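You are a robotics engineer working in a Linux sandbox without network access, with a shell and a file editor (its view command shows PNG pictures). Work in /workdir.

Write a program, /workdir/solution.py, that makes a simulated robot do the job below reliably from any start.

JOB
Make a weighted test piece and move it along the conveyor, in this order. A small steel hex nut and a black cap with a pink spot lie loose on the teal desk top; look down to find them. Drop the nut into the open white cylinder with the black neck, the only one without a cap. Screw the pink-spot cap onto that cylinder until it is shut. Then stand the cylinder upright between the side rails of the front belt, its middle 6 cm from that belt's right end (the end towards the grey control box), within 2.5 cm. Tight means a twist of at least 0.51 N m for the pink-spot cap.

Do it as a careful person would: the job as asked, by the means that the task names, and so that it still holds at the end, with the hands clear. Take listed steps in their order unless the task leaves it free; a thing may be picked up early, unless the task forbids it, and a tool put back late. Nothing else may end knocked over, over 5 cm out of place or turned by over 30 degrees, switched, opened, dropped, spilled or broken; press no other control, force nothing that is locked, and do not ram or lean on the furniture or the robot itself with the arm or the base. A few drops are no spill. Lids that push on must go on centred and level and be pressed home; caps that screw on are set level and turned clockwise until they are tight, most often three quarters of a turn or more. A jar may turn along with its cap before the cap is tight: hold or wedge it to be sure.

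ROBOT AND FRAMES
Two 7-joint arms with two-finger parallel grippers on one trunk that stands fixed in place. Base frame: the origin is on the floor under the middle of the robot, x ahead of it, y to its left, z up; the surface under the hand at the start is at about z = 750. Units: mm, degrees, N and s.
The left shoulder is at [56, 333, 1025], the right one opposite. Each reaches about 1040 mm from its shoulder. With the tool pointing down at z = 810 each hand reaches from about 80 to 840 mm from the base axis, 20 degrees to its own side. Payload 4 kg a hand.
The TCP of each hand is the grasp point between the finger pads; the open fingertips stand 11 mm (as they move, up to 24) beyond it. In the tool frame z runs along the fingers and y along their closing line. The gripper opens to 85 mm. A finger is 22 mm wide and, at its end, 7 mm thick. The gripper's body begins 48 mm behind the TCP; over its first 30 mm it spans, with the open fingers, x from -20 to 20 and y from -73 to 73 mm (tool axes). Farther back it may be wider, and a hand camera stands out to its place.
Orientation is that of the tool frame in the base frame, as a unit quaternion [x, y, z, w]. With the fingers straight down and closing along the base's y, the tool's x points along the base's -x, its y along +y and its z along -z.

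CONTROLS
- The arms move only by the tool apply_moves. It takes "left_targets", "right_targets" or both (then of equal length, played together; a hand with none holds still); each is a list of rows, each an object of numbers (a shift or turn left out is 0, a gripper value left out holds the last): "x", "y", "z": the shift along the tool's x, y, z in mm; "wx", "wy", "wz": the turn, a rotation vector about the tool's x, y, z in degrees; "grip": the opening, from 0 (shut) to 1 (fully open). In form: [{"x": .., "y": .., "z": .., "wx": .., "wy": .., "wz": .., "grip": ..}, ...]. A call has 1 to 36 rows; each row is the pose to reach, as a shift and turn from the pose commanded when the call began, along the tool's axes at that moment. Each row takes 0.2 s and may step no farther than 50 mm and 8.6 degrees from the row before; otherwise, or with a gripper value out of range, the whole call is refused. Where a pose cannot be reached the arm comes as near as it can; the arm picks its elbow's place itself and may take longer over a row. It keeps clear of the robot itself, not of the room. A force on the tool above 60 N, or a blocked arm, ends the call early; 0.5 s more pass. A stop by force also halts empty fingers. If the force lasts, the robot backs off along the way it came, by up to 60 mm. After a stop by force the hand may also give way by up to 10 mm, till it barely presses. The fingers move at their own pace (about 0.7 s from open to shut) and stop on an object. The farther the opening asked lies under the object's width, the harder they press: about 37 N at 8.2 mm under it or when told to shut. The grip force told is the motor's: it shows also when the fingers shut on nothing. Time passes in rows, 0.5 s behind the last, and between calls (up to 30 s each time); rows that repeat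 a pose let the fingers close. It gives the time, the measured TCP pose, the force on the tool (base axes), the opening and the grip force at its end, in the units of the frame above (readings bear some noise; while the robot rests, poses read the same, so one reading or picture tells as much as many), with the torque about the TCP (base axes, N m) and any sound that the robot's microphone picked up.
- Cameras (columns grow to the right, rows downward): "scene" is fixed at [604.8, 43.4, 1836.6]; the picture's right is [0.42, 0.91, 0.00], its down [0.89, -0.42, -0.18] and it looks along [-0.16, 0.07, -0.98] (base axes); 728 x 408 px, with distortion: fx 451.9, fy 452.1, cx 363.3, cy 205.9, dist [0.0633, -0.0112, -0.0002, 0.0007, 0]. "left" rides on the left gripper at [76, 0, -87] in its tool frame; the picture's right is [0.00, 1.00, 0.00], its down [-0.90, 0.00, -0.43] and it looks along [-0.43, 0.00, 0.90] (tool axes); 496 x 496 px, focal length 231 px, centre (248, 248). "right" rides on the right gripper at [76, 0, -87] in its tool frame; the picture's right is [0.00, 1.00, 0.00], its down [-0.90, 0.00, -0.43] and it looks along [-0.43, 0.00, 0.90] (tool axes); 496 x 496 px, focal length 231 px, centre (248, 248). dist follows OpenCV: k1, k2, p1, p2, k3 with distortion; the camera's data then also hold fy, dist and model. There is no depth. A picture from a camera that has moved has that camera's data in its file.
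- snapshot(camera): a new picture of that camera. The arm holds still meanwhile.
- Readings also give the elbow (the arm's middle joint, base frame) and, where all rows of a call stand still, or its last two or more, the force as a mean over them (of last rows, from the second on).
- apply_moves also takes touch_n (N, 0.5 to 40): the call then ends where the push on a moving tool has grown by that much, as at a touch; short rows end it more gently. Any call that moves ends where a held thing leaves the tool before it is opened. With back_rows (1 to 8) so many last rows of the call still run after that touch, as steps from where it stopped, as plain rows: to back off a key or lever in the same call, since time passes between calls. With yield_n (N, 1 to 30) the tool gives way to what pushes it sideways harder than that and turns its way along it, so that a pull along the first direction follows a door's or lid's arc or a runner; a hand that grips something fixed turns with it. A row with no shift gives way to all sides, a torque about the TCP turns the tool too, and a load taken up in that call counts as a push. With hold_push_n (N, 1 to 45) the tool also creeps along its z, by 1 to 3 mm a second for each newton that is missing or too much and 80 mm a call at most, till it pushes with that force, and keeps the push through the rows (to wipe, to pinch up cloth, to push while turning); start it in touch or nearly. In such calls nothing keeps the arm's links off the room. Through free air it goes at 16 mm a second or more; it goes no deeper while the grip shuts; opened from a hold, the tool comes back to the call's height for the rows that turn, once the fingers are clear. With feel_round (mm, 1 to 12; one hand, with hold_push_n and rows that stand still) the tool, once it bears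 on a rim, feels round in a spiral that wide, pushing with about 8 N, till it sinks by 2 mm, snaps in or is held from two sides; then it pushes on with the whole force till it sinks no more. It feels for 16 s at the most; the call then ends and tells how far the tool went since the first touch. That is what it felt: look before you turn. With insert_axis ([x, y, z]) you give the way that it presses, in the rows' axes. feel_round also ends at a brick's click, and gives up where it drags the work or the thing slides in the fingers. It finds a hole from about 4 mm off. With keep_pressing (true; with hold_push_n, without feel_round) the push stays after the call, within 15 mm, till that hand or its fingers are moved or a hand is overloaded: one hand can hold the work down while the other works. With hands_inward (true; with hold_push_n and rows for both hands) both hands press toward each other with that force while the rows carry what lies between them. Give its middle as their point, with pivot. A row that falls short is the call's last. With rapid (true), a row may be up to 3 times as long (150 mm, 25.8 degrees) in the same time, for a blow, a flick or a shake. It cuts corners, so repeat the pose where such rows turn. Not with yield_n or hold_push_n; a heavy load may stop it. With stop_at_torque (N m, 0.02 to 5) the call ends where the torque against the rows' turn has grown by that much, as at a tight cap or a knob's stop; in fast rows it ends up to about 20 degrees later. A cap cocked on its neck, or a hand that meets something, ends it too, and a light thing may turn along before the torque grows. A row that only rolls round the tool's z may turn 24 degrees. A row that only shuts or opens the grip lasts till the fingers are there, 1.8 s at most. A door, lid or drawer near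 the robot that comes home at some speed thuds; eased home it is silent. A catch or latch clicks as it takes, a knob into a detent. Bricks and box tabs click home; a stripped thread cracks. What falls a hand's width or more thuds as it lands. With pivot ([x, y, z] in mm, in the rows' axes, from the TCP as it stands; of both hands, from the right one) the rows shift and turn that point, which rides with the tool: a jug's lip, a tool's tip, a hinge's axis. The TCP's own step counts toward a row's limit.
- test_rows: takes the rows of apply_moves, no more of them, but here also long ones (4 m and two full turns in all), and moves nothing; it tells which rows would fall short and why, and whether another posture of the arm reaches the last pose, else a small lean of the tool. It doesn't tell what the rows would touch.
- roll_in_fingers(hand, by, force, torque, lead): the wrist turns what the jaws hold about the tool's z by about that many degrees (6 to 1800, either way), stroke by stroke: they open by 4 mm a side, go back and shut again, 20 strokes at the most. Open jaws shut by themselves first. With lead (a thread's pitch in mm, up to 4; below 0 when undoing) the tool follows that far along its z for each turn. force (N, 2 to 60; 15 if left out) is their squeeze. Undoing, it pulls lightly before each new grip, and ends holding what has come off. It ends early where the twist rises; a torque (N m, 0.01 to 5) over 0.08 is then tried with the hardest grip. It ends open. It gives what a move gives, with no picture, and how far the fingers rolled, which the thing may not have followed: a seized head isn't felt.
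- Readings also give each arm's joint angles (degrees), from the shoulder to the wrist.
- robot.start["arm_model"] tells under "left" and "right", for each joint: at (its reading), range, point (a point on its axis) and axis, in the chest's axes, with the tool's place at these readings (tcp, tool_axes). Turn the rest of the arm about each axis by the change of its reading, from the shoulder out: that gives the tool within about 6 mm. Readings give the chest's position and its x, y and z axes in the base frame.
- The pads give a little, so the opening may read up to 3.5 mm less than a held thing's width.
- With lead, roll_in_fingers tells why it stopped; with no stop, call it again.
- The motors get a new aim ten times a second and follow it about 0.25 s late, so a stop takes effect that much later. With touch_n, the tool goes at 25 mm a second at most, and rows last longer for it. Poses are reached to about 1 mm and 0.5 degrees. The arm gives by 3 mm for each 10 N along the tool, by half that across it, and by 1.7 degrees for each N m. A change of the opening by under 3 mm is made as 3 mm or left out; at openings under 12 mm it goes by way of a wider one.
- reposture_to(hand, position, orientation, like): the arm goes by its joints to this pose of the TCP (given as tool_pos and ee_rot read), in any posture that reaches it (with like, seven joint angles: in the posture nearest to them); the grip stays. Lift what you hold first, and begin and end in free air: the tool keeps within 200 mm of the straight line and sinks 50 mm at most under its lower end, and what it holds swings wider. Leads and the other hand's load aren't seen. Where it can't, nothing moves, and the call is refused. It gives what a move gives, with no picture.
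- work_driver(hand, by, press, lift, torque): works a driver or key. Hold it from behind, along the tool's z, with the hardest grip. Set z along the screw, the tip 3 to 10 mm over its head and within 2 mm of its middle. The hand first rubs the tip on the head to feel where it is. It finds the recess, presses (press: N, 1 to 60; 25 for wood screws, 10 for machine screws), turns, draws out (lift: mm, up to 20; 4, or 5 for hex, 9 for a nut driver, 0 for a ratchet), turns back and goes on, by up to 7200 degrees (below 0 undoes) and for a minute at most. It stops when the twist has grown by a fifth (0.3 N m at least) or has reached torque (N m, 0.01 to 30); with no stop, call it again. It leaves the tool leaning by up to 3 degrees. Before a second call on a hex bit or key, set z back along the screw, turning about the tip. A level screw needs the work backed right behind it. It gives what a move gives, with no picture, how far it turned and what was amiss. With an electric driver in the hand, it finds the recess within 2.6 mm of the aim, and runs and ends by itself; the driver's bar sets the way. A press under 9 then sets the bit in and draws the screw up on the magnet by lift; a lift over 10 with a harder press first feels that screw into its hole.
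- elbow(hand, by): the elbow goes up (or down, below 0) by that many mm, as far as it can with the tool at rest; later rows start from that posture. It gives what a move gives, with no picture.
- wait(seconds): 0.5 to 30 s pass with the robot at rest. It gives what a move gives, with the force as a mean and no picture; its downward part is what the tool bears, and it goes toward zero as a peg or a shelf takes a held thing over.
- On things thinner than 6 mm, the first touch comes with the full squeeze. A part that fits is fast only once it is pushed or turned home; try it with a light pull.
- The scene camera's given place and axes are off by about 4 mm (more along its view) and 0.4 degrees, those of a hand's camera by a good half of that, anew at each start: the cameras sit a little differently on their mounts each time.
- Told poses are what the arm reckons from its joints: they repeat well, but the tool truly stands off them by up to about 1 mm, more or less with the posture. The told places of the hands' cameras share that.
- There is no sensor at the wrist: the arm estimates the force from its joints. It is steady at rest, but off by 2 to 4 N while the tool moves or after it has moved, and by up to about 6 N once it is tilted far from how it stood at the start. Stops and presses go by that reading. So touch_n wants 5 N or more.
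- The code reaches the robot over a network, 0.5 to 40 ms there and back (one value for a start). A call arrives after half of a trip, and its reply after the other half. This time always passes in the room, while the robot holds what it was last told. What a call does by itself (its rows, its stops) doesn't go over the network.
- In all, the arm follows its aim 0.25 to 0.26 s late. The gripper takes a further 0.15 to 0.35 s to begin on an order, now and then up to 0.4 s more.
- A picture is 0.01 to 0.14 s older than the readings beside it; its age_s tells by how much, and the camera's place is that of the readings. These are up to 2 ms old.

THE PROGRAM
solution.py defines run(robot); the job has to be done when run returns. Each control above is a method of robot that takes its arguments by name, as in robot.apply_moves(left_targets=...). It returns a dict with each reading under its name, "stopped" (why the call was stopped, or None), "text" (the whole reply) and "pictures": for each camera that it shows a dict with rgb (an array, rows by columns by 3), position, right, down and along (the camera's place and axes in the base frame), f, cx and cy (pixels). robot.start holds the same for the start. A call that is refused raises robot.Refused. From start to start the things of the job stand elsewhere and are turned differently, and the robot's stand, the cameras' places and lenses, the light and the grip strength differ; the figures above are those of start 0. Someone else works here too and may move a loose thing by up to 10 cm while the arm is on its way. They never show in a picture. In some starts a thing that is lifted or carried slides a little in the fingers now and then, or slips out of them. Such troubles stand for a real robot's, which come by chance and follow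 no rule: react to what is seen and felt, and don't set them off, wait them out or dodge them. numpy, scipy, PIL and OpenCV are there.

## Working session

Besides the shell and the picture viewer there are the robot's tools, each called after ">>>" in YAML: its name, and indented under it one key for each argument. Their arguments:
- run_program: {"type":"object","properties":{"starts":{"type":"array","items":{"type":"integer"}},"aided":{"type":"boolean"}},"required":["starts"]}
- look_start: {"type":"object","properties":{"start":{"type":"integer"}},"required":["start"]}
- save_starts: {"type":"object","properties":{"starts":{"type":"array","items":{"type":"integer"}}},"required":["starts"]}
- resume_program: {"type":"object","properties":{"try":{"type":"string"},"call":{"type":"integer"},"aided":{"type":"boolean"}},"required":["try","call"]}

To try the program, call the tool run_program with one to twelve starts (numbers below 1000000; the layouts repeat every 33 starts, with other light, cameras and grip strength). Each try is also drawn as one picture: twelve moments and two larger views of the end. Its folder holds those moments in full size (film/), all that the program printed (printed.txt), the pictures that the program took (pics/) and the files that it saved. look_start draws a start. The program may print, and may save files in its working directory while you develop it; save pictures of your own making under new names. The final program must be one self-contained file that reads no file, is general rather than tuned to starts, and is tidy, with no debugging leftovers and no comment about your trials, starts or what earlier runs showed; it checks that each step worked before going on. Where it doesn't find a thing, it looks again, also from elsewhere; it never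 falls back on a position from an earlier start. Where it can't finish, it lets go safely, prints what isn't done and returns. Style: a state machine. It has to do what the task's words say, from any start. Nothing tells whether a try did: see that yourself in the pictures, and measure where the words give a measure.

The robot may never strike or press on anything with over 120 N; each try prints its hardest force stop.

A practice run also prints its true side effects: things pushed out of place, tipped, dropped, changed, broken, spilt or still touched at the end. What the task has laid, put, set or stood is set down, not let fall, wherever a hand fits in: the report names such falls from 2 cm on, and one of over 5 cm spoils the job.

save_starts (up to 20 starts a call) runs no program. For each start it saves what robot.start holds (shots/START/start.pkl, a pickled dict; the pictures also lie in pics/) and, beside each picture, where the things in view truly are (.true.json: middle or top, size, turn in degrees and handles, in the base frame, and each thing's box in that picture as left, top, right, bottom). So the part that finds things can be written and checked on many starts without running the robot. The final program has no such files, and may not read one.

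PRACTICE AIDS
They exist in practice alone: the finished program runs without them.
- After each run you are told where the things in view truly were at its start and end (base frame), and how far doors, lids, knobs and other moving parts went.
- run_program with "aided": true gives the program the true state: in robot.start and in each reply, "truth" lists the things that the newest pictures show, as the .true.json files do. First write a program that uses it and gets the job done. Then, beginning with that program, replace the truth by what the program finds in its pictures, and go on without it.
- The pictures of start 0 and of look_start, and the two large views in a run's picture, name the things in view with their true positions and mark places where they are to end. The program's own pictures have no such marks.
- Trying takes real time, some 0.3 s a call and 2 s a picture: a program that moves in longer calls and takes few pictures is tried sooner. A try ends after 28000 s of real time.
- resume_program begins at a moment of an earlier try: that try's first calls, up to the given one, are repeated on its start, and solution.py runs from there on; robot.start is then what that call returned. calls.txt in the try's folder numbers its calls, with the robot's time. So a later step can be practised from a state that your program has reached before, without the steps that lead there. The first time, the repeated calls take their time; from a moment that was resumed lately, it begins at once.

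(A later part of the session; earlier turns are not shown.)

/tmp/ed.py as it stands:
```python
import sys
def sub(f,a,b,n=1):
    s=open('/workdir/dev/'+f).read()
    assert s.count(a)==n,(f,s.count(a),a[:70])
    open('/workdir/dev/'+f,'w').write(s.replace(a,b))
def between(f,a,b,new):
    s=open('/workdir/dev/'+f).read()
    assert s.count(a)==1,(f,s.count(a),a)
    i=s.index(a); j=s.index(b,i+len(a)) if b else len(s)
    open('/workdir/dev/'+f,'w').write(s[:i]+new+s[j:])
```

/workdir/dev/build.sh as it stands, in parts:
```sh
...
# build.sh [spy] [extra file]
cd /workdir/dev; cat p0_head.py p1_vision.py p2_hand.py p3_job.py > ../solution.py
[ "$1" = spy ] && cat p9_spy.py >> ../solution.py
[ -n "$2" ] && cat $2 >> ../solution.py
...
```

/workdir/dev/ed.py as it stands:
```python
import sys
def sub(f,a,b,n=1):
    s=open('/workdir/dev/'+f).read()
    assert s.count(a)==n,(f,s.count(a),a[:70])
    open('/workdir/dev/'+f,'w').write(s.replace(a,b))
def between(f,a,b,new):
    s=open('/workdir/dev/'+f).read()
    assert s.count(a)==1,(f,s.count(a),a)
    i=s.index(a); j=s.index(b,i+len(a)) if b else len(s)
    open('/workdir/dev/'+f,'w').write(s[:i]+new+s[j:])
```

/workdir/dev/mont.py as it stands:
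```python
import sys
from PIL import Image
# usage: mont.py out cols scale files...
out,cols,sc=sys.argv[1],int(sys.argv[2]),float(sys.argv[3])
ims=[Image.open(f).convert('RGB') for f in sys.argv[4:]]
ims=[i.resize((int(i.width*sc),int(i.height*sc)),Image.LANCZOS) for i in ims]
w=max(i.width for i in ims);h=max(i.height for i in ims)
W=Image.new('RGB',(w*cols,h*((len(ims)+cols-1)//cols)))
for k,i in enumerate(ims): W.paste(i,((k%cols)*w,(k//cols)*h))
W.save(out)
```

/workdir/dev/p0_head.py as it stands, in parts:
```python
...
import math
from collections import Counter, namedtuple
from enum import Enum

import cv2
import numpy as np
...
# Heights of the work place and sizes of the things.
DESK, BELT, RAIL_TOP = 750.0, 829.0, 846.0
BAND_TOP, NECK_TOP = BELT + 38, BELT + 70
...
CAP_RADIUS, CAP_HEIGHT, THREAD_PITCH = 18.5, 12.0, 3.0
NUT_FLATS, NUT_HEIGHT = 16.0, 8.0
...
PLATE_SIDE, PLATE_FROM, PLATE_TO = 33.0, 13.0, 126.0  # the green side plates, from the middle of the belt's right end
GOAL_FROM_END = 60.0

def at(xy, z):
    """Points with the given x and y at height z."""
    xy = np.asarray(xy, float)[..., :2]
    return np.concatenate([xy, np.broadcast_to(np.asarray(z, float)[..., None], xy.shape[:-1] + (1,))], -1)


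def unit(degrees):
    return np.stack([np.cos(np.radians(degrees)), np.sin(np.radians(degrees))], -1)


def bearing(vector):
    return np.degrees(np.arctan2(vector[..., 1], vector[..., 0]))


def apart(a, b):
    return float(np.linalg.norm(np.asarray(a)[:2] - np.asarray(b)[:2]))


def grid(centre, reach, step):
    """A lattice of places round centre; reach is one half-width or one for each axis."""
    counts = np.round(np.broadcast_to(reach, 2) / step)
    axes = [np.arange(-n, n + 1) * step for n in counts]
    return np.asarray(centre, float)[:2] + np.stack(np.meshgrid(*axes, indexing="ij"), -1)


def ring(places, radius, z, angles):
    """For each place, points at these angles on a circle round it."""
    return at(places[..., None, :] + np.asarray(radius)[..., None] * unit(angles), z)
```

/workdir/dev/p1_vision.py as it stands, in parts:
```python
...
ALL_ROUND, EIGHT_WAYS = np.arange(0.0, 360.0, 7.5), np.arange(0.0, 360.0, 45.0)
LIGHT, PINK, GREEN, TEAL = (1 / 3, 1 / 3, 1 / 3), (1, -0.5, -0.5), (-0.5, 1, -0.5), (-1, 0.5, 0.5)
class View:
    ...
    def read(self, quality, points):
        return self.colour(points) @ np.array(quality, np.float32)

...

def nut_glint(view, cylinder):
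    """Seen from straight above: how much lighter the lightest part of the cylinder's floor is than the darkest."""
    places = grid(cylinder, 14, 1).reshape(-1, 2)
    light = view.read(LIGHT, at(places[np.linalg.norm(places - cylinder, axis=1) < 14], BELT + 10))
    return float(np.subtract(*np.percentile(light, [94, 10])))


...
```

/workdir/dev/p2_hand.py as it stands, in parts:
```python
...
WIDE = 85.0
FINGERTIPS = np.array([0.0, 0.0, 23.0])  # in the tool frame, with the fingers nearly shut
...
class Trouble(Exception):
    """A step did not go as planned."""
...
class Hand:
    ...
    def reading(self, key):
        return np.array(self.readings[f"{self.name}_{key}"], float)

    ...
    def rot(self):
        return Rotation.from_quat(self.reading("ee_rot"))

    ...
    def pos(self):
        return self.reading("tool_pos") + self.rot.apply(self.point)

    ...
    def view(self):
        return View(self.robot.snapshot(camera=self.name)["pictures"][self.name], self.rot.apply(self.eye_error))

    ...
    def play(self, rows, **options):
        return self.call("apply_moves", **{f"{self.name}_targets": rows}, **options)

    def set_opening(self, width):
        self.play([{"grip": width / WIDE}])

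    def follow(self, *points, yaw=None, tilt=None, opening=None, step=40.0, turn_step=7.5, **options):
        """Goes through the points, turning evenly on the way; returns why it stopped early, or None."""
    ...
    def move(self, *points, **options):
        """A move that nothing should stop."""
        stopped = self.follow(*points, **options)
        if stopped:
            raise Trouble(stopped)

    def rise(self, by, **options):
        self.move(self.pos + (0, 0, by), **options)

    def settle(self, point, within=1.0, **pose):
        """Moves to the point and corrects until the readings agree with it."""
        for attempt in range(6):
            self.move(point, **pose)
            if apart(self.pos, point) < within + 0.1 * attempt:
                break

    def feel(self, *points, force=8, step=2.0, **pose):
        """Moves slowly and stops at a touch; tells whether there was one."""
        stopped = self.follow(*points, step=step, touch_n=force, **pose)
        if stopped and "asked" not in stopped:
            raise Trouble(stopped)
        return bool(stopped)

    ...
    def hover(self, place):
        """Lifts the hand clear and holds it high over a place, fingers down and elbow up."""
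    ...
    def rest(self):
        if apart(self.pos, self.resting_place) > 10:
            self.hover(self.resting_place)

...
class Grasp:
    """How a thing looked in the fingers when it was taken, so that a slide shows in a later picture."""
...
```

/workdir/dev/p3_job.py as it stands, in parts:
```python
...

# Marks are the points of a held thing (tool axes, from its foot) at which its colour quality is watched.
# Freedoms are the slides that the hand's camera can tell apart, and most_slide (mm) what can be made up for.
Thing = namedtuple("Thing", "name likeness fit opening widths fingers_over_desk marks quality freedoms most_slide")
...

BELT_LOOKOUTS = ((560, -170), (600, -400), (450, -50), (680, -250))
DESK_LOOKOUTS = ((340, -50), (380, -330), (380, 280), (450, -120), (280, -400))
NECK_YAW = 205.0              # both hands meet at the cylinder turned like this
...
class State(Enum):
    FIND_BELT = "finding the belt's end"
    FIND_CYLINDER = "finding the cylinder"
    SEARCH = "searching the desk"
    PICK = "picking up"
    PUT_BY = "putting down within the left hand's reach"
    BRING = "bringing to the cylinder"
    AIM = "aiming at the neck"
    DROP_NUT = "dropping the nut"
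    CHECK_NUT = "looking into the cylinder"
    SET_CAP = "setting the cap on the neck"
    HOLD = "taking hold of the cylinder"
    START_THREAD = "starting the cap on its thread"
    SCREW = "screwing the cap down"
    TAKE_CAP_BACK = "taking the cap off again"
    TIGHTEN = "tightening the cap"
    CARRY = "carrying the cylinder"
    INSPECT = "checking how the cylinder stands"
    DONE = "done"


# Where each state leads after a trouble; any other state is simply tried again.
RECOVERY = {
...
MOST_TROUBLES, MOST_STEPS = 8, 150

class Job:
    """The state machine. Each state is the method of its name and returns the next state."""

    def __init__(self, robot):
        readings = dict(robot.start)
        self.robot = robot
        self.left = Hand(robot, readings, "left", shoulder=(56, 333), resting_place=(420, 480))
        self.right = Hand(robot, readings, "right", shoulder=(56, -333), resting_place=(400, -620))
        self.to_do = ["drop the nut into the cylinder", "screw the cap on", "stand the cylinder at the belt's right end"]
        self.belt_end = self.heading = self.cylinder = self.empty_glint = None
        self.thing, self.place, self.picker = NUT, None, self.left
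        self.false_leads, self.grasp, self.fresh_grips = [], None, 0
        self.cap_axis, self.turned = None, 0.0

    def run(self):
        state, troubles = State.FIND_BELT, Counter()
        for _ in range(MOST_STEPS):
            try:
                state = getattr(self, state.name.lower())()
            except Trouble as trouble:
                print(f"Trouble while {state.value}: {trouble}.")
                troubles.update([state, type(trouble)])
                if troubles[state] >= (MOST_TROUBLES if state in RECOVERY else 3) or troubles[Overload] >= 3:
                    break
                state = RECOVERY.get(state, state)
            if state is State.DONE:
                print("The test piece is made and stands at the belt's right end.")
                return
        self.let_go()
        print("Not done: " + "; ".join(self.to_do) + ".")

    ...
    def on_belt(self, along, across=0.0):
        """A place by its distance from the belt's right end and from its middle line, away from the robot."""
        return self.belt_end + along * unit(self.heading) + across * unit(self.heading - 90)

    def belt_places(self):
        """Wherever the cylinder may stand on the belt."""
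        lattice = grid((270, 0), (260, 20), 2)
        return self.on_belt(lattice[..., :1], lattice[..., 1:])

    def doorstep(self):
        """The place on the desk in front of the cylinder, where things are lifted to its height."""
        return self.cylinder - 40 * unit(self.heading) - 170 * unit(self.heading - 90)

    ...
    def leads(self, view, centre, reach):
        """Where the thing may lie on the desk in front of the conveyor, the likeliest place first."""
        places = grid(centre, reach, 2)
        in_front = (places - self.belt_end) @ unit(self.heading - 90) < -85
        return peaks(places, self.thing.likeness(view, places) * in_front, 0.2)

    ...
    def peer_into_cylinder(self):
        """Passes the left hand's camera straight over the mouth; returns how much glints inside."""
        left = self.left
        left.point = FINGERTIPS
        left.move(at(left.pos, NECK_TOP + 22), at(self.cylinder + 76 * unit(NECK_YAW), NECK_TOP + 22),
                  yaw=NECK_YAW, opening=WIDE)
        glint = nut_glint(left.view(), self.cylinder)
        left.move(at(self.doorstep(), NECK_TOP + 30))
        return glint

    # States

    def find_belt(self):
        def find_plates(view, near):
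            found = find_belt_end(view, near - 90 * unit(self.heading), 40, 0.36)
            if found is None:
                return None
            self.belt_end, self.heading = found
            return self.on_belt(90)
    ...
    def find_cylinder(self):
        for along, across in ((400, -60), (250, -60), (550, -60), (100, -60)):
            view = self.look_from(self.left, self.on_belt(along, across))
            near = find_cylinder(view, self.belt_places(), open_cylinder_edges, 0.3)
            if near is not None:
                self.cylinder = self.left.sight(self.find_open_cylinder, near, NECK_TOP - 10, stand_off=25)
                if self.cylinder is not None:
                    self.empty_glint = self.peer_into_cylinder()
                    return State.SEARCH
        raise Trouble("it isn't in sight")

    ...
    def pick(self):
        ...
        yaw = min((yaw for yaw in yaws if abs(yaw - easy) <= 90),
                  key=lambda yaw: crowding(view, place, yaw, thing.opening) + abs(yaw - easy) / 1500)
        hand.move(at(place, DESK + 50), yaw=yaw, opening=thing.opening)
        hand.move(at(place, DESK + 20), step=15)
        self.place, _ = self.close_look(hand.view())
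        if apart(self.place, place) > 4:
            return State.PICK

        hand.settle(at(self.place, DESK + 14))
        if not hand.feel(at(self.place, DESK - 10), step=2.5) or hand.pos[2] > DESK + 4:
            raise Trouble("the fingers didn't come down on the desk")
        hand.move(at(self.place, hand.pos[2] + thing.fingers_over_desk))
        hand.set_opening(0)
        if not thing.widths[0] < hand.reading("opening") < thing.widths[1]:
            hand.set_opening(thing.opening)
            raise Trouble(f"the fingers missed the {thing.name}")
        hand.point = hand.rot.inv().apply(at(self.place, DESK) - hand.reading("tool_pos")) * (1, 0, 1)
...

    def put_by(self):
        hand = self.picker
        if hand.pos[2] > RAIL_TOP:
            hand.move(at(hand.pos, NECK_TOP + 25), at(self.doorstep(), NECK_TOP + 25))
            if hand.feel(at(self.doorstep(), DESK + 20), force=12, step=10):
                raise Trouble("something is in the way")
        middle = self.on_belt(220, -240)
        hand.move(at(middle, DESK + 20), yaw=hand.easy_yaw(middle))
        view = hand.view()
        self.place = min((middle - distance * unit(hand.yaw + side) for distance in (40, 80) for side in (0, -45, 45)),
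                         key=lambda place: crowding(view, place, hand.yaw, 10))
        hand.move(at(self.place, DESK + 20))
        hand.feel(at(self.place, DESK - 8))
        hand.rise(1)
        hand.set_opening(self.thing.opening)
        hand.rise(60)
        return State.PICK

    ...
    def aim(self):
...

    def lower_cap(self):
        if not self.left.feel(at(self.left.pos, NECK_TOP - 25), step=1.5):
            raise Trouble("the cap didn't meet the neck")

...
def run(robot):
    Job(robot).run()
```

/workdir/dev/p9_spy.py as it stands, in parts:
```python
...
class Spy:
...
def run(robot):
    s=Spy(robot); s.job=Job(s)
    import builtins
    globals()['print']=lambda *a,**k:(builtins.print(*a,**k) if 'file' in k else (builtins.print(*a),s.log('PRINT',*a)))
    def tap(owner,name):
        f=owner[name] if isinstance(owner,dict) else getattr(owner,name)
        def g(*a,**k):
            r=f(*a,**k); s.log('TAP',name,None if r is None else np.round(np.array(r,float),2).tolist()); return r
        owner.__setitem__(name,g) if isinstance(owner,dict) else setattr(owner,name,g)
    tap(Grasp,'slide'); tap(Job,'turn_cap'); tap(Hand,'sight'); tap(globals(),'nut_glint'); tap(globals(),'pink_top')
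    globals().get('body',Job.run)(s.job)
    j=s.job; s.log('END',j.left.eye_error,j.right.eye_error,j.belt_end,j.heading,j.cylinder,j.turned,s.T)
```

```bash
cd /workdir && cat > /tmp/e.py <<'EOF'
exec(open('/workdir/dev/ed.py').read())
sub('p0_head.py','DESK, BELT, RAIL_TOP = 750.0, 829.0, 846.0','DESK, BOARD, BELT, RAIL_TOP = 750.0, 761.0, 829.0, 846.0')
sub('p0_head.py','GOAL_FROM_END = 60.0','''BOARD_FRONT, FRAME_FRONT = -106.0, -38.0  # the conveyor's base board and frame, from the belt's middle line
GOAL_FROM_END = 60.0''')
V='p1_vision.py'
sub(V,'''def nut_glint(view''','''def find_newcomer(view, earlier, places):
    """Where on this 1 mm lattice of the board something lies that the earlier view from there lacks, or None."""
    now, then = (each.read(LIGHT, at(places, BOARD + 5)) for each in (view, earlier))
    seen = np.isfinite(now - then)
    now, then = np.where(seen, now - np.median((now - then)[seen]), 0), np.where(seen, then, 0)
    changed = np.abs(now - np.clip(now, ndimage.minimum_filter(then, 3), ndimage.maximum_filter(then, 3))) > 0.08
    blobs, _ = ndimage.label(ndimage.uniform_filter(changed * 1.0, 9) > 0.25)
    sizes = np.bincount(blobs[blobs > 0], minlength=1)
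    return places[blobs == sizes.argmax()].mean(0) if sizes.max() > 60 else None


def nut_glint(view''')
J='p3_job.py'
between(J,'# Marks are the points','BELT_LOOKOUTS','''class Thing(NamedTuple):
    name: str
    likeness: Callable
    fit: Callable
    opening: float        # of the fingers as they come down round it
    widths: tuple         # the least and greatest opening of a good grip
    finger_height: float  # of the fingertips over its foot
    standby: tuple        # its distance from the cylinder's axis and its height over the neck, while aiming
    marks: np.ndarray     # the points (tool axes, from its foot) at which it is watched in the hand
    quality: tuple        # of the colour that is watched there
    freedoms: np.ndarray  # the slides in the fingers that the hand's camera can tell apart
    most_slide: float     # that can be made up for without a fresh grip


NUT = Thing("nut", nut_likeness, fit_nut, opening=36.0, widths=(4.0, 21.0), finger_height=3.0, standby=(0.0, 40.0),
            marks=at(grid((-10, 0), (4.5, 4), 0.5).reshape(-1, 2), -NUT_HEIGHT),
            quality=TEAL, freedoms=np.array([[0.82, 0, 0.57, 0, 0, 0]]), most_slide=2.0)
CAP = Thing("cap", cap_likeness, fit_cap, opening=56.0, widths=(33.0, 39.0), finger_height=4.7, standby=(25.0, 28.0),
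            marks=ring(np.zeros(2), np.arange(5.0, 16.6, 0.5)[:, None], 3 - CAP_HEIGHT, ALL_ROUND).reshape(-1, 3),
            quality=PINK, freedoms=np.eye(6)[[0, 1, 2, 4, 5]], most_slide=6.0)

''')
sub('p0_head.py','from collections import Counter, namedtuple\nfrom enum import Enum\n','from collections import Counter\nfrom enum import Enum\nfrom typing import Callable, NamedTuple\n')
sub(J,'''    PUT_BY = "putting''','''    RETRIEVE = "retrieving from the conveyor's base board"
    PUT_BY = "putting''')
between(J,'# Where each state leads','\n\nclass Job','''# Where a state leads after a trouble, and how many tries it gets. Any other state is simply tried three times.
RECOVERY = {
    State.SEARCH: (State.RETRIEVE, 4),
    State.PICK: (State.SEARCH, 12),
    State.PUT_BY: (State.SEARCH, 8),
    State.BRING: (State.SEARCH, 8),
    State.AIM: (State.RETRIEVE, 10),
    State.DROP_NUT: (State.CHECK_NUT, 5),
    State.CHECK_NUT: (State.SEARCH, 8),
    State.SET_CAP: (State.RETRIEVE, 5),
    State.START_THREAD: (State.TAKE_CAP_BACK, 4),
    State.SCREW: (State.TAKE_CAP_BACK, 4),
    State.CARRY: (State.INSPECT, 5),
}
MOST_STEPS, MOST_OVERLOADS = 150, 3
''')
sub(J,'''                if troubles[state] >= (MOST_TROUBLES if state in RECOVERY else 3) or troubles[Overload] >= 3:
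                    break
                state = RECOVERY.get(state, state)
''','''                fallback, tries = RECOVERY.get(state, (state, 3))
                if troubles[state] >= tries or troubles[Overload] >= MOST_OVERLOADS:
                    break
                state = fallback
''')
sub(J,'self.cylinder = self.empty_glint = None','self.cylinder = self.empty_glint = self.bare_board = None')
sub(J,'''    def belt_places(self):''','''    def from_belt_end(self, places):
        """The reverse of on_belt."""
        return (places - self.belt_end) @ unit(self.heading), (places - self.belt_end) @ unit(self.heading - 90)

    def belt_places(self):''')
sub(J,'''    def doorstep(self):''','''    def board_places(self):
        """The strip of the base board in front of the conveyor's frame, near the cylinder."""
        lattice = grid((self.from_belt_end(self.cylinder)[0] - 70, (BOARD_FRONT + FRAME_FRONT) / 2), (130, 36), 1)
        return self.on_belt(lattice[..., :1], lattice[..., 1:])

    def doorstep(self):''')
sub(J,'''        in_front = (places - self.belt_end) @ unit(self.heading - 90) < -85
''','''        along, across = self.from_belt_end(places)
        in_front = across < np.where(along > -10, BOARD_FRONT, BOARD_FRONT + 20)
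''')
between(J,'''        glint = nut_glint(left.view(), self.cylinder)''','    # States','''        glint = nut_glint(left.view(), self.cylinder)
        left.move(at(self.doorstep(), NECK_TOP + 30))
        return glint

''')
sub(J,'''                    self.empty_glint = self.peer_into_cylinder()
''','''                    if apart(self.cylinder, self.belt_end) > 400:
                        self.heading = bearing(self.cylinder - self.belt_end)
                    self.empty_glint = self.peer_into_cylinder()
                    self.bare_board = self.left.view()
''')
between(J,'''        hand.settle(at(self.place, DESK + 14))''','    def put_by','''        self.land_fingers(at(self.place, DESK))
        self.grip_thing(at(self.place, DESK))
        hand.rise(20, step=10)
        return State.BRING if hand is self.left and tilt == 0 else State.PUT_BY

    def retrieve(self):
        if self.picker.holding:
            return State.PUT_BY
        left = self.picker = self.left
        self.right.rest()
        left.hover(self.doorstep())
        left.move(at(self.doorstep(), NECK_TOP + 30), yaw=NECK_YAW, opening=WIDE)
        place = find_newcomer(left.view(), self.bare_board, self.board_places())
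        if place is None:
            return State.CHECK_NUT if self.thing is NUT else State.SEARCH

        # The hand leans away from the conveyor and slips the fingers' lower corners in under its bolts.
        along, across = self.from_belt_end(place)
        way_out, landing = at(self.on_belt(along, -160), BOARD + 130), self.on_belt(along, min(across, -72))
        left.point = FINGERTIPS - (8, 0, 0)
        left.move(way_out, yaw=self.heading + 90, tilt=35, opening=self.thing.opening)
        try:
            self.land_fingers(at(landing, BOARD))
            left.feel(at(place, left.pos[2]))
            self.grip_thing(at(place, BOARD))
        finally:
            left.follow(at(landing, left.pos[2] + 2), at(way_out, BOARD + 20), step=20)
        return State.PUT_BY

''')
sub(J,'''        left = self.left
        left.move(at(self.cylinder + 25 * unit(NECK_YAW), NECK_TOP + 28))
''','''        left, (distance, height) = self.left, self.thing.standby
        left.move(at(self.cylinder + distance * unit(NECK_YAW), NECK_TOP + height))
''')
sub(J,'''    def lower_cap(self):''','''    def land_fingers(self, ground):
        """Feels for the ground at that point and leaves the fingers just over it."""
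        hand = self.picker
        hand.settle(ground + (0, 0, 14))
        if not hand.feel(ground - (0, 0, 10), step=2.5) or hand.pos[2] > ground[2] + 4:
            raise Trouble(f"the fingers didn't come down beside the {self.thing.name}")
        hand.move(at(ground, hand.pos[2] + self.thing.finger_height))

    def grip_thing(self, foot):
        hand, thing = self.picker, self.thing
        hand.set_opening(0)
        if not thing.widths[0] < hand.reading("opening") < thing.widths[1]:
            hand.set_opening(thing.opening)
            raise Trouble(f"the fingers missed the {thing.name}")
        hand.point = hand.rot.inv().apply(foot - hand.reading("tool_pos")) * (1, 0, 1)
        self.false_leads, self.grasp = [], Grasp(hand, thing)

    def lower_cap(self):''')
sub('p9_spy.py',"tap(globals(),'pink_top')","tap(globals(),'pink_top'); tap(globals(),'find_newcomer')")
EOF
python3 /tmp/e.py && cat > dev/x_fall.py <<'EOF'

def body(j):
    s=j.robot; rng=np.random.default_rng(int(abs(s.start['left_tool_pos'][0])*10))
    left={'nut':3,'cap':2}; aim=j.aim; ret=j.retrieve
    def faulty():
        if not left[j.thing.name]: return aim()
        left[j.thing.name]-=1
        L=j.left; d=L.rot.inv().apply(at(j.cylinder,NECK_TOP+40)-L.pos)*rng.uniform(.5,.9); n=5
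        rows=[dict(zip('xyz',map(float,d*i/n))) for i in range(0,n+1)]
        rows[2]['grip']=.8
        L.play(rows+rows[-1:]*4); L.set_opening(0)
        raise Trouble('DROPPED')
    def retrieve():
        j.left.view(); return ret()
    j.aim=faulty
    f=globals()['find_newcomer']
    def g(*a):
        r=f(*a); t=s.T[j.thing.name]; print('NEW',s.n-1,'true',np.round([t[1]-j.cylinder[1],t[0]-s.T['goal'][0],t[2],t[4]]),'err',None if r is None else np.round(r-t[:2],1)); return r
    globals()['find_newcomer']=g
    j.run()
EOF
dev/build.sh spy x_fall.py
```

```text
1090 ../solution.py
```

>>> run_program:
  starts: [0,7,4,12]
  aided: true

```text
start 0: the program ran to its end; ended at 372 s after 252 calls; force stops 0; side effects: cylinder/cap was dropped, not set down; picture: runs/028_start0/film.png
truly, at the start (base frame, mm): nut middle [304.0, -63.0, 754.0], turned 73.0 degrees; pink-topped cylinder middle [650.0, 289.0, 864.0], turned -90.0 degrees; front belt right end top [648.0, -130.0, 829.0], turned -90.0 degrees; pink-spot cap middle [470.0, -70.0, 756.0], turned -90.0 degrees; front drive wheel middle [640.0, -166.0, 801.0], turned to 0.0 degrees (shut 0.0, open 360.0); sensor lead middle [634.0, -178.0, 759.0]; speed table note middle [569.0, -271.0, 751.0], its own corners [[516.0, -221.0, 750.0], [516.0, -321.0, 750.0], [621.0, -321.0, 750.0], [621.0, -221.0, 750.0]], 100% lying open; front belt selector middle [546.0, -372.0, 802.0], turned to 0.0 degrees (shut -45.0, open 45.0); power switch middle [609.0, -360.0, 796.0], turned to 11.0 degrees (shut -11.0, open 11.0); control lead middle [729.0, -187.0, 788.0]; pin note middle [661.0, -261.0, 750.0], its own corners [[637.0, -220.0, 750.0], [656.0, -308.0, 750.0], [686.0,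 -301.0, 750.0], [667.0, -213.0, 750.0]], 100% lying open; rear belt selector middle [546.0, -438.0, 802.0], turned to 0.0 degrees (shut -45.0, open 45.0)
truly, at the end (base frame, mm): pink-topped cylinder middle [651.0, -127.0, 864.0], turned -112.0 degrees; front belt right end top [648.0, -130.0, 829.0], turned -90.0 degrees; pink-spot cap middle [651.0, -127.0, 896.0], turned 36.0 degrees; front drive wheel middle [640.0, -166.0, 801.0], turned to 0.0 degrees (shut 0.0, open 360.0); sensor lead middle [634.0, -178.0, 759.0]; control lead middle [729.0, -187.0, 788.0]; speed table note middle [569.0, -271.0, 751.0], its own corners [[516.0, -221.0, 750.0], [516.0, -321.0, 750.0], [621.0, -321.0, 750.0], [621.0, -221.0, 750.0]], 100% lying open; pin note middle [661.0, -261.0, 750.0], its own corners [[637.0, -220.0, 750.0], [656.0, -308.0, 750.0], [686.0, -301.0, 750.0], [667.0, -213.0, 750.0]], 100% lying open; front belt selector middle [546.0, -372.0, 802.0], turned to 0.0 degrees (shut -45.0, open 45.0); rear belt selector middle [546.0, -438.0, 802.0], turned to 0.0 degrees (shut -45.0, open 45.0); wiring list middle [807.0, -256.0, 750.0], turned -87.0 degrees; rear drive wheel middle [893.0, -154.0, 801.0], turned to 0.0 degrees (shut 0.0, open 360.0); front idler wheel middle [641.0, 309.0, 801.0], turned to 0.0 degrees (shut 0.0, open 360.0); jog button middle [609.0, -485.0, 794.0], slid to -0.0 (shut 0.0, open 3.0); mains cord middle [725.0, -428.0, 757.0]; speed dial middle [546.0, -504.0, 802.0], turned to 90.0 degrees (shut 0.0, open 180.0)
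truly, parts that move: front drive wheel turns from 0 (shut) to 360 (open) degrees: 0 at the start, 0 to 0 on the way, 0 at the end; front belt selector turns from -45 (shut) to 45 (open) degrees: 0 at the start, 0 to 0 on the way, 0 at the end; power switch turns from -11 (shut) to 11 (open) degrees: 11 at the start, 11 to 11 on the way, 11 at the end; rear belt selector turns from -45 (shut) to 45 (open) degrees: 0 at the start, 0 to 0 on the way, 0 at the end; front idler wheel turns from 0 (shut) to 360 (open) degrees: 0 at the start, 0 to 0 on the way, 0 at the end; jog button slides from 0 (shut) to 3 (open) mm: -0 at the start, -0 to -0 on the way, -0 at the end; rear drive wheel turns from 0 (shut) to 360 (open) degrees: 0 at the start, 0 to 0 on the way, 0 at the end; mode dial turns from 0 (shut) to 60 (open) degrees: 0 at the start, 0 to 0 on the way, 0 at the end
Trouble while aiming at the neck: DROPPED.
NEW 15 true [-23. -88. 766.   5.] err [0.8 4.6]
Trouble while aiming at the neck: DROPPED.
NEW 21 true [-25. -90. 766.   6.] err [-0.2  4. ]
Trouble while aiming at the neck: DROPPED.
NEW 27 true [ -21. -138.  754.    0.] err None
Trouble while looking into the cylinder: the nut isn't in it.
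Trouble while aiming at the neck: DROPPED.
NEW 39 true [ -70. -147.  756.    0.] err None
Trouble while aiming at the neck: DROPPED.
NEW 44 true [ -14. -199.  756.    0.] err None
The test piece is made and stands at the belt's right end.

start 7: the program ran to its end; ended at 396 s after 248 calls; force stops 0; side effects: none; picture: runs/028_start7/film.png
truly, at the start (base frame, mm): nut middle [277.0, -257.0, 754.0], turned 54.0 degrees; pink-topped cylinder middle [650.0, 239.0, 864.0], turned -90.0 degrees; front belt right end top [648.0, -180.0, 829.0], turned -90.0 degrees; pink-spot cap middle [470.0, -120.0, 756.0], turned -90.0 degrees; front drive wheel middle [640.0, -216.0, 801.0], turned to 0.0 degrees (shut 0.0, open 360.0); front belt selector middle [546.0, -422.0, 802.0], turned to 0.0 degrees (shut -45.0, open 45.0); speed table note middle [569.0, -321.0, 751.0], its own corners [[516.0, -271.0, 750.0], [516.0, -371.0, 750.0], [621.0, -371.0, 750.0], [621.0, -271.0, 750.0]], 100% lying open; sensor lead middle [634.0, -228.0, 759.0]; power switch middle [609.0, -410.0, 796.0], turned to 11.0 degrees (shut -11.0, open 11.0); rear belt selector middle [546.0, -488.0, 802.0], turned to 0.0 degrees (shut -45.0, open 45.0)
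truly, at the end (base frame, mm): nut middle [528.0, 178.0, 758.0], turned 74.0 degrees; pink-topped cylinder middle [650.0, 239.0, 864.0], turned -90.0 degrees; front belt right end top [648.0, -180.0, 829.0], turned -90.0 degrees; mode dial middle [546.0, -619.0, 802.0], turned to 0.0 degrees (shut 0.0, open 60.0); blue-spot cap middle [561.0, -717.0, 821.0], turned -90.0 degrees; speed dial middle [546.0, -554.0, 802.0], turned to 90.0 degrees (shut 0.0, open 180.0); emergency stop button middle [608.0, -621.0, 819.0], slid to 0.0 (shut 0.0, open 6.0); rear belt selector middle [546.0, -488.0, 802.0], turned to 0.0 degrees (shut -45.0, open 45.0); blue-topped cylinder middle [561.0, -717.0, 789.0], turned -90.0 degrees; reset button middle [609.0, -570.0, 794.0], slid to -0.0 (shut 0.0, open 3.0); jog button middle [609.0, -535.0, 794.0], slid to -0.0 (shut 0.0, open 3.0); front belt selector middle [546.0, -422.0, 802.0], turned to 0.0 degrees (shut -45.0, open 45.0); green-topped cylinder middle [561.0, -789.0, 789.0], turned -40.0 degrees; yellow-topped cylinder middle [629.0, -717.0, 789.0], turned 10.0 degrees; grey test piece tray middle [595.0, -753.0, 759.0], turned -90.0 degrees; power switch middle [609.0, -410.0, 796.0], turned to 11.0 degrees (shut -11.0, open 11.0)
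truly, parts that move: front drive wheel turns from 0 (shut) to 360 (open) degrees: 0 at the start, 0 to 0 on the way, 0 at the end; front belt selector turns from -45 (shut) to 45 (open) degrees: 0 at the start, 0 to 0 on the way, 0 at the end; power switch turns from -11 (shut) to 11 (open) degrees: 11 at the start, 11 to 11 on the way, 11 at the end; rear belt selector turns from -45 (shut) to 45 (open) degrees: 0 at the start, 0 to 0 on the way, 0 at the end; front idler wheel turns from 0 (shut) to 360 (open) degrees: 0 at the start, 0 to 0 on the way, 0 at the end; jog button slides from 0 (shut) to 3 (open) mm: -0 at the start, -0 to -0 on the way, -0 at the end; laptop lid turns from 0 (shut) to 135 (open) degrees: 100.9 at the start, 100.9 to 100.9 on the way, 100.9 at the end; speed dial turns from 0 (shut) to 180 (open) degrees: 90 at the start, 90 to 90 on the way, 90 at the end
Trouble while aiming at the neck: DROPPED.
NEW 15 true [-33. -95. 766.   0.] err [3.8 4. ]
Trouble while aiming at the neck: DROPPED.
NEW 21 true [ -60. -120.  758.   90.] err None
Trouble while looking into the cylinder: the nut isn't in it.
Trouble while picking up: the nut isn't where it was seen.
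Trouble while picking up: the nut isn't where it was seen.
Trouble while picking up: the nut isn't where it was seen.
Trouble while searching the desk: the nut isn't in sight.
NEW 40 true [ -60. -120.  758.   90.] err None
Trouble while looking into the cylinder: the nut isn't in it.
Trouble while picking up: the nut isn't where it was seen.
Trouble while picking up: the nut isn't where it was seen.
Trouble while picking up: the nut isn't where it was seen.
Trouble while searching the desk: the nut isn't in sight.
NEW 59 true [ -60. -120.  758.   90.] err None
Trouble while looking into the cylinder: the nut isn't in it.
Trouble while picking up: the nut isn't where it was seen.
Trouble while picking up: the nut isn't where it was seen.
Trouble while picking up: the nut isn't where it was seen.
Trouble while searching the desk: the nut isn't in sight.
NEW 78 true [ -60. -120.  758.   90.] err None
Trouble while looking into the cylinder: the nut isn't in it.
Trouble while picking up: the nut isn't where it was seen.
Trouble while picking up: the nut isn't where it was seen.
Trouble while picking up: the nut isn't where it was seen.
Not done: drop the nut into the cylinder; screw the cap on; stand the cylinder at the belt's right end.

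start 4: the program ran to its end; ended at 309 s after 228 calls; force stops 0; side effects: cylinder/cap tipped; cylinder/cap is still touched; cylinder/cap was dropped, not set down; picture: runs/028_start4/film.png
truly, at the start (base frame, mm): nut middle [382.0, -247.0, 754.0], turned 92.0 degrees; pink-topped cylinder middle [600.0, 289.0, 864.0], turned -90.0 degrees; front belt right end top [598.0, -130.0, 829.0], turned -90.0 degrees; front drive wheel middle [590.0, -166.0, 801.0], turned to 0.0 degrees (shut 0.0, open 360.0); pink-spot cap middle [420.0, -70.0, 756.0], turned -90.0 degrees; sensor lead middle [584.0, -178.0, 759.0]; speed table note middle [519.0, -271.0, 751.0], its own corners [[466.0, -221.0, 750.0], [466.0, -321.0, 750.0], [571.0, -321.0, 750.0], [571.0, -221.0, 750.0]], 100% lying open; front belt selector middle [496.0, -372.0, 802.0], turned to 0.0 degrees (shut -45.0, open 45.0); front idler wheel middle [591.0, 309.0, 801.0], turned to 0.0 degrees (shut 0.0, open 360.0); control lead middle [679.0, -187.0, 788.0]; power switch middle [559.0, -360.0, 796.0], turned to 11.0 degrees (shut -11.0, open 11.0); pin note middle [611.0, -261.0, 750.0], its own corners [[587.0, -220.0, 750.0], [606.0, -308.0, 750.0], [636.0, -301.0, 750.0], [617.0, -213.0, 750.0]], 100% lying open; rear belt selector middle [496.0, -438.0, 802.0], turned to 0.0 degrees (shut -45.0, open 45.0)
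truly, at the end (base frame, mm): pink-topped cylinder middle [599.0, 288.0, 864.0], turned -90.0 degrees; front belt right end top [598.0, -130.0, 829.0], turned -90.0 degrees; pink-spot cap middle [414.0, 478.0, 1051.0], turned 172.0 degrees; blue-spot cap middle [511.0, -667.0, 821.0], turned -90.0 degrees; mode dial middle [496.0, -569.0, 802.0], turned to 0.0 degrees (shut 0.0, open 60.0); green-spot cap middle [511.0, -739.0, 821.0], turned -40.0 degrees; emergency stop button middle [558.0, -571.0, 819.0], slid to 0.0 (shut 0.0, open 6.0); speed dial middle [496.0, -504.0, 802.0], turned to 90.0 degrees (shut 0.0, open 180.0); yellow-spot cap middle [579.0, -667.0, 821.0], turned 10.0 degrees; blue-topped cylinder middle [511.0, -667.0, 789.0], turned -90.0 degrees; orange-spot cap middle [579.0, -739.0, 821.0], turned 60.0 degrees; green-topped cylinder middle [511.0, -739.0, 789.0], turned -40.0 degrees; reset button middle [559.0, -520.0, 794.0], slid to -0.0 (shut 0.0, open 3.0); rear belt selector middle [496.0, -438.0, 802.0], turned to 0.0 degrees (shut -45.0, open 45.0); yellow-topped cylinder middle [579.0, -667.0, 789.0], turned 10.0 degrees; jog button middle [559.0, -485.0, 794.0], slid to -0.0 (shut 0.0, open 3.0)
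truly, parts that move: front drive wheel turns from 0 (shut) to 360 (open) degrees: 0 at the start, 0 to 0 on the way, 0 at the end; front belt selector turns from -45 (shut) to 45 (open) degrees: 0 at the start, 0 to 0 on the way, 0 at the end; front idler wheel turns from 0 (shut) to 360 (open) degrees: 0 at the start, 0 to 0 on the way, 0 at the end; power switch turns from -11 (shut) to 11 (open) degrees: 11 at the start, 11 to 11 on the way, 11 at the end; rear belt selector turns from -45 (shut) to 45 (open) degrees: 0 at the start, 0 to 0 on the way, 0 at the end; jog button slides from 0 (shut) to 3 (open) mm: -0 at the start, -0 to -0 on the way, -0 at the end; rear drive wheel turns from 0 (shut) to 360 (open) degrees: 0 at the start, 0 to 0 on the way, 0 at the end; speed dial turns from 0 (shut) to 180 (open) degrees: 90 at the start, 90 to 90 on the way, 90 at the end
Trouble while aiming at the neck: DROPPED.
NEW 15 true [ -20. -174.  754.  180.] err None
Trouble while looking into the cylinder: the nut isn't in it.
Trouble while aiming at the neck: DROPPED.
NEW 21 true [ -25. -196.  754.  180.] err None
Trouble while looking into the cylinder: the nut isn't in it.
Trouble while aiming at the neck: DROPPED.
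NEW 27 true [ -31. -131.  754.  180.] err None
Trouble while looking into the cylinder: the nut isn't in it.
Trouble while bringing to the cylinder: stopped in row 5 (left hand): the held thing left the tool; the commanded pose is now the measured one.
Trouble while bringing to the cylinder: stopped in row 11 (left hand): the held thing left the tool; the commanded pose is now the measured one.
Trouble while aiming at the neck: DROPPED.
NEW 47 true [-22. -69. 767. 180.] err [3.1 8.9]
Trouble while putting down within the left hand's reach: the left arm fell short.
Trouble while putting down within the left hand's reach: the left arm fell short.
Trouble while putting down within the left hand's reach: the left arm fell short.
Trouble while putting down within the left hand's reach: the left arm fell short.
Trouble while putting down within the left hand's reach: the left arm fell short.
Trouble while putting down within the left hand's reach: the left arm fell short.
Trouble while aiming at the neck: DROPPED.
NEW 53 true [-19. -62. 767. 180.] err [2.1 9.4]
Trouble while putting down within the left hand's reach: the left arm fell short.
Trouble while putting down within the left hand's reach: the left arm fell short.
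Trouble while letting go: the left arm fell short.
Not done: screw the cap on; stand the cylinder at the belt's right end.

start 12: the program ran to its end; ended at 249 s after 193 calls; force stops 0; side effects: none; picture: runs/028_start12/film.png
truly, at the start (base frame, mm): nut middle [428.0, -327.0, 754.0], turned 95.0 degrees; pink-topped cylinder middle [600.0, 289.0, 864.0], turned -90.0 degrees; front belt right end top [598.0, -130.0, 829.0], turned -90.0 degrees; front idler wheel middle [591.0, 309.0, 801.0], turned to 0.0 degrees (shut 0.0, open 360.0); pink-spot cap middle [420.0, -70.0, 756.0], turned -90.0 degrees; front drive wheel middle [590.0, -166.0, 801.0], turned to 0.0 degrees (shut 0.0, open 360.0)
truly, at the end (base frame, mm): nut middle [237.0, 299.0, 754.0], turned 137.0 degrees; pink-topped cylinder middle [600.0, 289.0, 864.0], turned -90.0 degrees; front belt right end top [598.0, -130.0, 829.0], turned -90.0 degrees; blue-spot cap middle [511.0, -667.0, 821.0], turned -90.0 degrees; mode dial middle [496.0, -569.0, 802.0], turned to 0.0 degrees (shut 0.0, open 60.0); green-spot cap middle [511.0, -739.0, 821.0], turned -40.0 degrees; emergency stop button middle [558.0, -571.0, 819.0], slid to 0.0 (shut 0.0, open 6.0); speed dial middle [496.0, -504.0, 802.0], turned to 90.0 degrees (shut 0.0, open 180.0); yellow-spot cap middle [579.0, -667.0, 821.0], turned 10.0 degrees; blue-topped cylinder middle [511.0, -667.0, 789.0], turned -90.0 degrees; orange-spot cap middle [579.0, -739.0, 821.0], turned 60.0 degrees; green-topped cylinder middle [511.0, -739.0, 789.0], turned -40.0 degrees; reset button middle [559.0, -520.0, 794.0], slid to -0.0 (shut 0.0, open 3.0); rear belt selector middle [496.0, -438.0, 802.0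], turned to 0.0 degrees (shut -45.0, open 45.0); yellow-topped cylinder middle [579.0, -667.0, 789.0], turned 10.0 degrees; jog button middle [559.0, -485.0, 794.0], slid to -0.0 (shut 0.0, open 3.0)
truly, parts that move: front idler wheel turns from 0 (shut) to 360 (open) degrees: 0 at the start, 0 to 0 on the way, 0 at the end; front drive wheel turns from 0 (shut) to 360 (open) degrees: 0 at the start, 0 to 0 on the way, 0 at the end; power switch turns from -11 (shut) to 11 (open) degrees: 11 at the start, 11 to 11 on the way, 11 at the end; front belt selector turns from -45 (shut) to 45 (open) degrees: 0 at the start, 0 to 0 on the way, 0 at the end; rear belt selector turns from -45 (shut) to 45 (open) degrees: 0 at the start, 0 to 0 on the way, 0 at the end; jog button slides from 0 (shut) to 3 (open) mm: -0 at the start, -0 to -0 on the way, -0 at the end; rear drive wheel turns from 0 (shut) to 360 (open) degrees: 0 at the start, 0 to 0 on the way, 0 at the end; mode dial turns from 0 (shut) to 60 (open) degrees: 0 at the start, 0 to 0 on the way, 0 at the end
Trouble while aiming at the neck: DROPPED.
NEW 19 true [   9. -361.  754.    0.] err None
Trouble while looking into the cylinder: the nut isn't in it.
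Trouble while picking up: the fingers didn't come down beside the nut.
Trouble while picking up: the fingers didn't come down beside the nut.
Trouble while picking up: the fingers didn't come down beside the nut.
Trouble while picking up: the fingers didn't come down beside the nut.
Trouble while picking up: the fingers didn't come down beside the nut.
Trouble while picking up: the fingers didn't come down beside the nut.
Trouble while picking up: the fingers didn't come down beside the nut.
Trouble while picking up: the fingers didn't come down beside the nut.
Trouble while picking up: the fingers didn't come down beside the nut.
Trouble while picking up: the fingers didn't come down beside the nut.
Trouble while picking up: the fingers didn't come down beside the nut.
Trouble while picking up: the fingers didn't come down beside the nut.
Not done: drop the nut into the cylinder; screw the cap on; stand the cylinder at the belt's right end.
```

```bash
cd /workdir && grep -E "put_by|retrieve" runs/028_start4/log.txt | sed 's/Tz [^ ]* [^ ]* //; s/| nut.*|/|/' | tail -42 | head -20 | cut -c1-170; echo; grep -E "put_by" runs/028_start0/log.txt | sed 's/Tz [^ ]* [^ ]* //; s/| nut.*|/|/' | head -8 | cut -c1-170; echo;  grep -E "pick aL" runs/028_start12/log.txt | sed 's/Tz [^ ]* [^ ]* //; s/| nut.*|/|/' | tail -5 | cut -c1-170; python3 dev/mont.py /tmp/m.png 3 1.0 runs/028_start7/d{10,15,21}*.png runs/028_start0/d{15,21}*.png runs/028_start4/d47*.png
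```

```text
#94 128.7 retrieve rL [428.4, 249.2, 1046.8] y167 t0 F [2, 1, 1] o 0.0 30 q [1, 10, -13, 92, 2, 79, -2] |  
#95 130.4 retrieve aL [427.5, 249.1, 928.6] y205 t-1 F [0, -2, 2] o 84.8 0 q [6, 16, -8, 106, 2, 58, -40] |  
#96 SNAP d27_retrieve_left
#172 220.4 retrieve aL [570.3, 282.1, 991.0] y205 t-0 F [0, 0, 0] o 0.0 30 q [8, 29, 6, 73, -3, 78, -28] |  
#173 222.4 retrieve rL [427.9, 249.0, 1046.9] y167 t0 F [2, 1, 2] o 0.0 30 q [1, 10, -13, 92, 2, 79, -2] |  
#174 224.2 retrieve aL [428.9, 249.3, 928.4] y205 t0 F [0, 0, 3] o 85.3 0 q [6, 16, -7, 107, 3, 58, -40] |  
#175 SNAP d47_retrieve_left
#176 229.1 retrieve aL [438.1, 276.4, 891.8] y180 t35 F [0, 0, 3] o 56.1 0 q [-47, 39, -92, 143, 96, 56, -109] |  
#177 230.6 retrieve aL [525.7, 275.5, 774.9] y180 t35 F [-2, 1, 1] o 56.1 0 q [-32, 62, -67, 135, 124, 64, -116] |  
#178 232.9 retrieve aL [526.7, 276.0, 759.9] y180 t35 F [-2, 0, 5] o 56.1 0 q [-32, 64, -65, 136, 126, 66, -117] | stopped in row 9 (left hand): the force on the tool cha
#179 233.7 retrieve aL [526.4, 275.5, 764.1] y180 t35 F [1, -2, 4] o 56.1 0 q [-32, 64, -66, 136, 126, 65, -117] |  
#180 234.8 retrieve aL [532.1, 275.9, 764.3] y180 t35 F [-2, -1, 2] o 56.1 0 q [-32, 64, -65, 134, 125, 64, -116] |  
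#181 236.6 retrieve aL [532.1, 276.0, 764.4] y180 t35 F [-2, 1, 2] o 36.8 42 q [-32, 64, -65, 134, 125, 65, -116] |  
#182 SNAP d48_retrieve_left
#183 238.2 retrieve aL [470.2, 275.7, 775.1] y180 t35 F [1, 0, 2] o 36.8 42 q [-30, 62, -70, 145, 124, 73, -125] |  {'left hand out of reach, approached as far as the arm
#184 240.1 put_by aL [467.8, 266.6, 774.6] y178 t35 F [0, -2, 2] o 36.8 42 q [-32, 79, -86, 145, 119, 92, -113] |  {'left hand out of reach, approached as far as the arm 
#185 240.8 put_by aL [464.9, 254.9, 775.3] y176 t34 F [-1, 1, 2] o 36.8 42 q [-31, 79, -86, 145, 118, 91, -112] |  {'left hand out of reach, approached as far as the arm 
#186 241.5 put_by aL [461.1, 243.8, 775.2] y174 t34 F [2, 1, 2] o 36.8 42 q [-29, 78, -86, 145, 118, 91, -112] |  {'left hand out of reach, approached as far as the arm c
#187 242.2 put_by aL [454.3, 225.4, 775.0] y171 t34 F [1, 1, 3] o 36.8 42 q [-27, 78, -86, 145, 118, 90, -112] |  {'left hand out of reach, approached as far as the arm c
#188 242.9 put_by aL [445.7, 203.0, 774.5] y167 t33 F [-2, -1, 2] o 36.8 42 q [-24, 78, -86, 145, 117, 90, -111] |  {'left hand out of reach, approached as far as the arm

#55 80.8 put_by aL [409.1, 31.6, 768.5] y139 t35 F [-3, 1, -2] o 18.6 37 q [39, 37, -2, 139, -2, -31, 3] |  
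#56 SNAP d17_put_by_left
#57 81.8 put_by aL [488.7, 37.8, 769.5] y139 t35 F [0, 1, -2] o 18.6 37 q [26, 38, -6, 128, 9, -20, 2] |  
#58 85.1 put_by aL [488.2, 37.4, 749.7] y139 t35 F [0, 0, -2] o 18.2 38 q [28, 42, -4, 128, 7, -24, 3] | stopped in row 14 (left hand): the force on the tool changed by a
#59 85.8 put_by aL [488.1, 37.2, 750.7] y139 t35 F [0, 0, -1] o 18.2 37 q [27, 42, -5, 128, 8, -24, 3] |  
#60 86.9 put_by aL [488.2, 37.2, 750.7] y139 t35 F [0, 0, -1] o 36.5 0 q [27, 42, -5, 128, 8, -24, 3] |  
#61 87.8 put_by aL [488.1, 37.4, 811.8] y139 t35 F [-3, 1, 0] o 36.5 0 q [26, 32, -7, 127, 8, -13, 1] |  
#89 123.0 put_by aL [407.3, 31.4, 768.6] y139 t35 F [-2, -1, -2] o 18.2 37 q [43, 37, 3, 139, 2, -31, -3] |  

#185 239.1 pick aL [236.7, 296.7, 809.4] y169 t-23 F [-2, 0, -1] o 85.1 0 q [-4, 28, -19, 130, 9, 47, -11] |  
#187 240.5 pick aL [237.4, 300.0, 800.0] y196 t-23 F [-2, 2, -1] o 36.4 0 q [-11, 28, -14, 132, 0, 43, -18] |  
#188 241.6 pick aL [237.0, 299.8, 770.2] y196 t-23 F [-1, 3, 0] o 36.4 0 q [-11, 33, -13, 133, 0, 36, -17] |  
#190 242.4 pick aL [235.7, 299.2, 764.1] y196 t-23 F [0, 2, -2] o 36.4 0 q [-11, 34, -12, 134, 0, 35, -17] |  
#191 244.3 pick aL [236.3, 298.8, 754.5] y196 t-23 F [0, 1, 1] o 36.4 0 q [-10, 36, -12, 134, 1, 33, -18] | stopped in row 7 (left hand): the force on the tool changed by
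```

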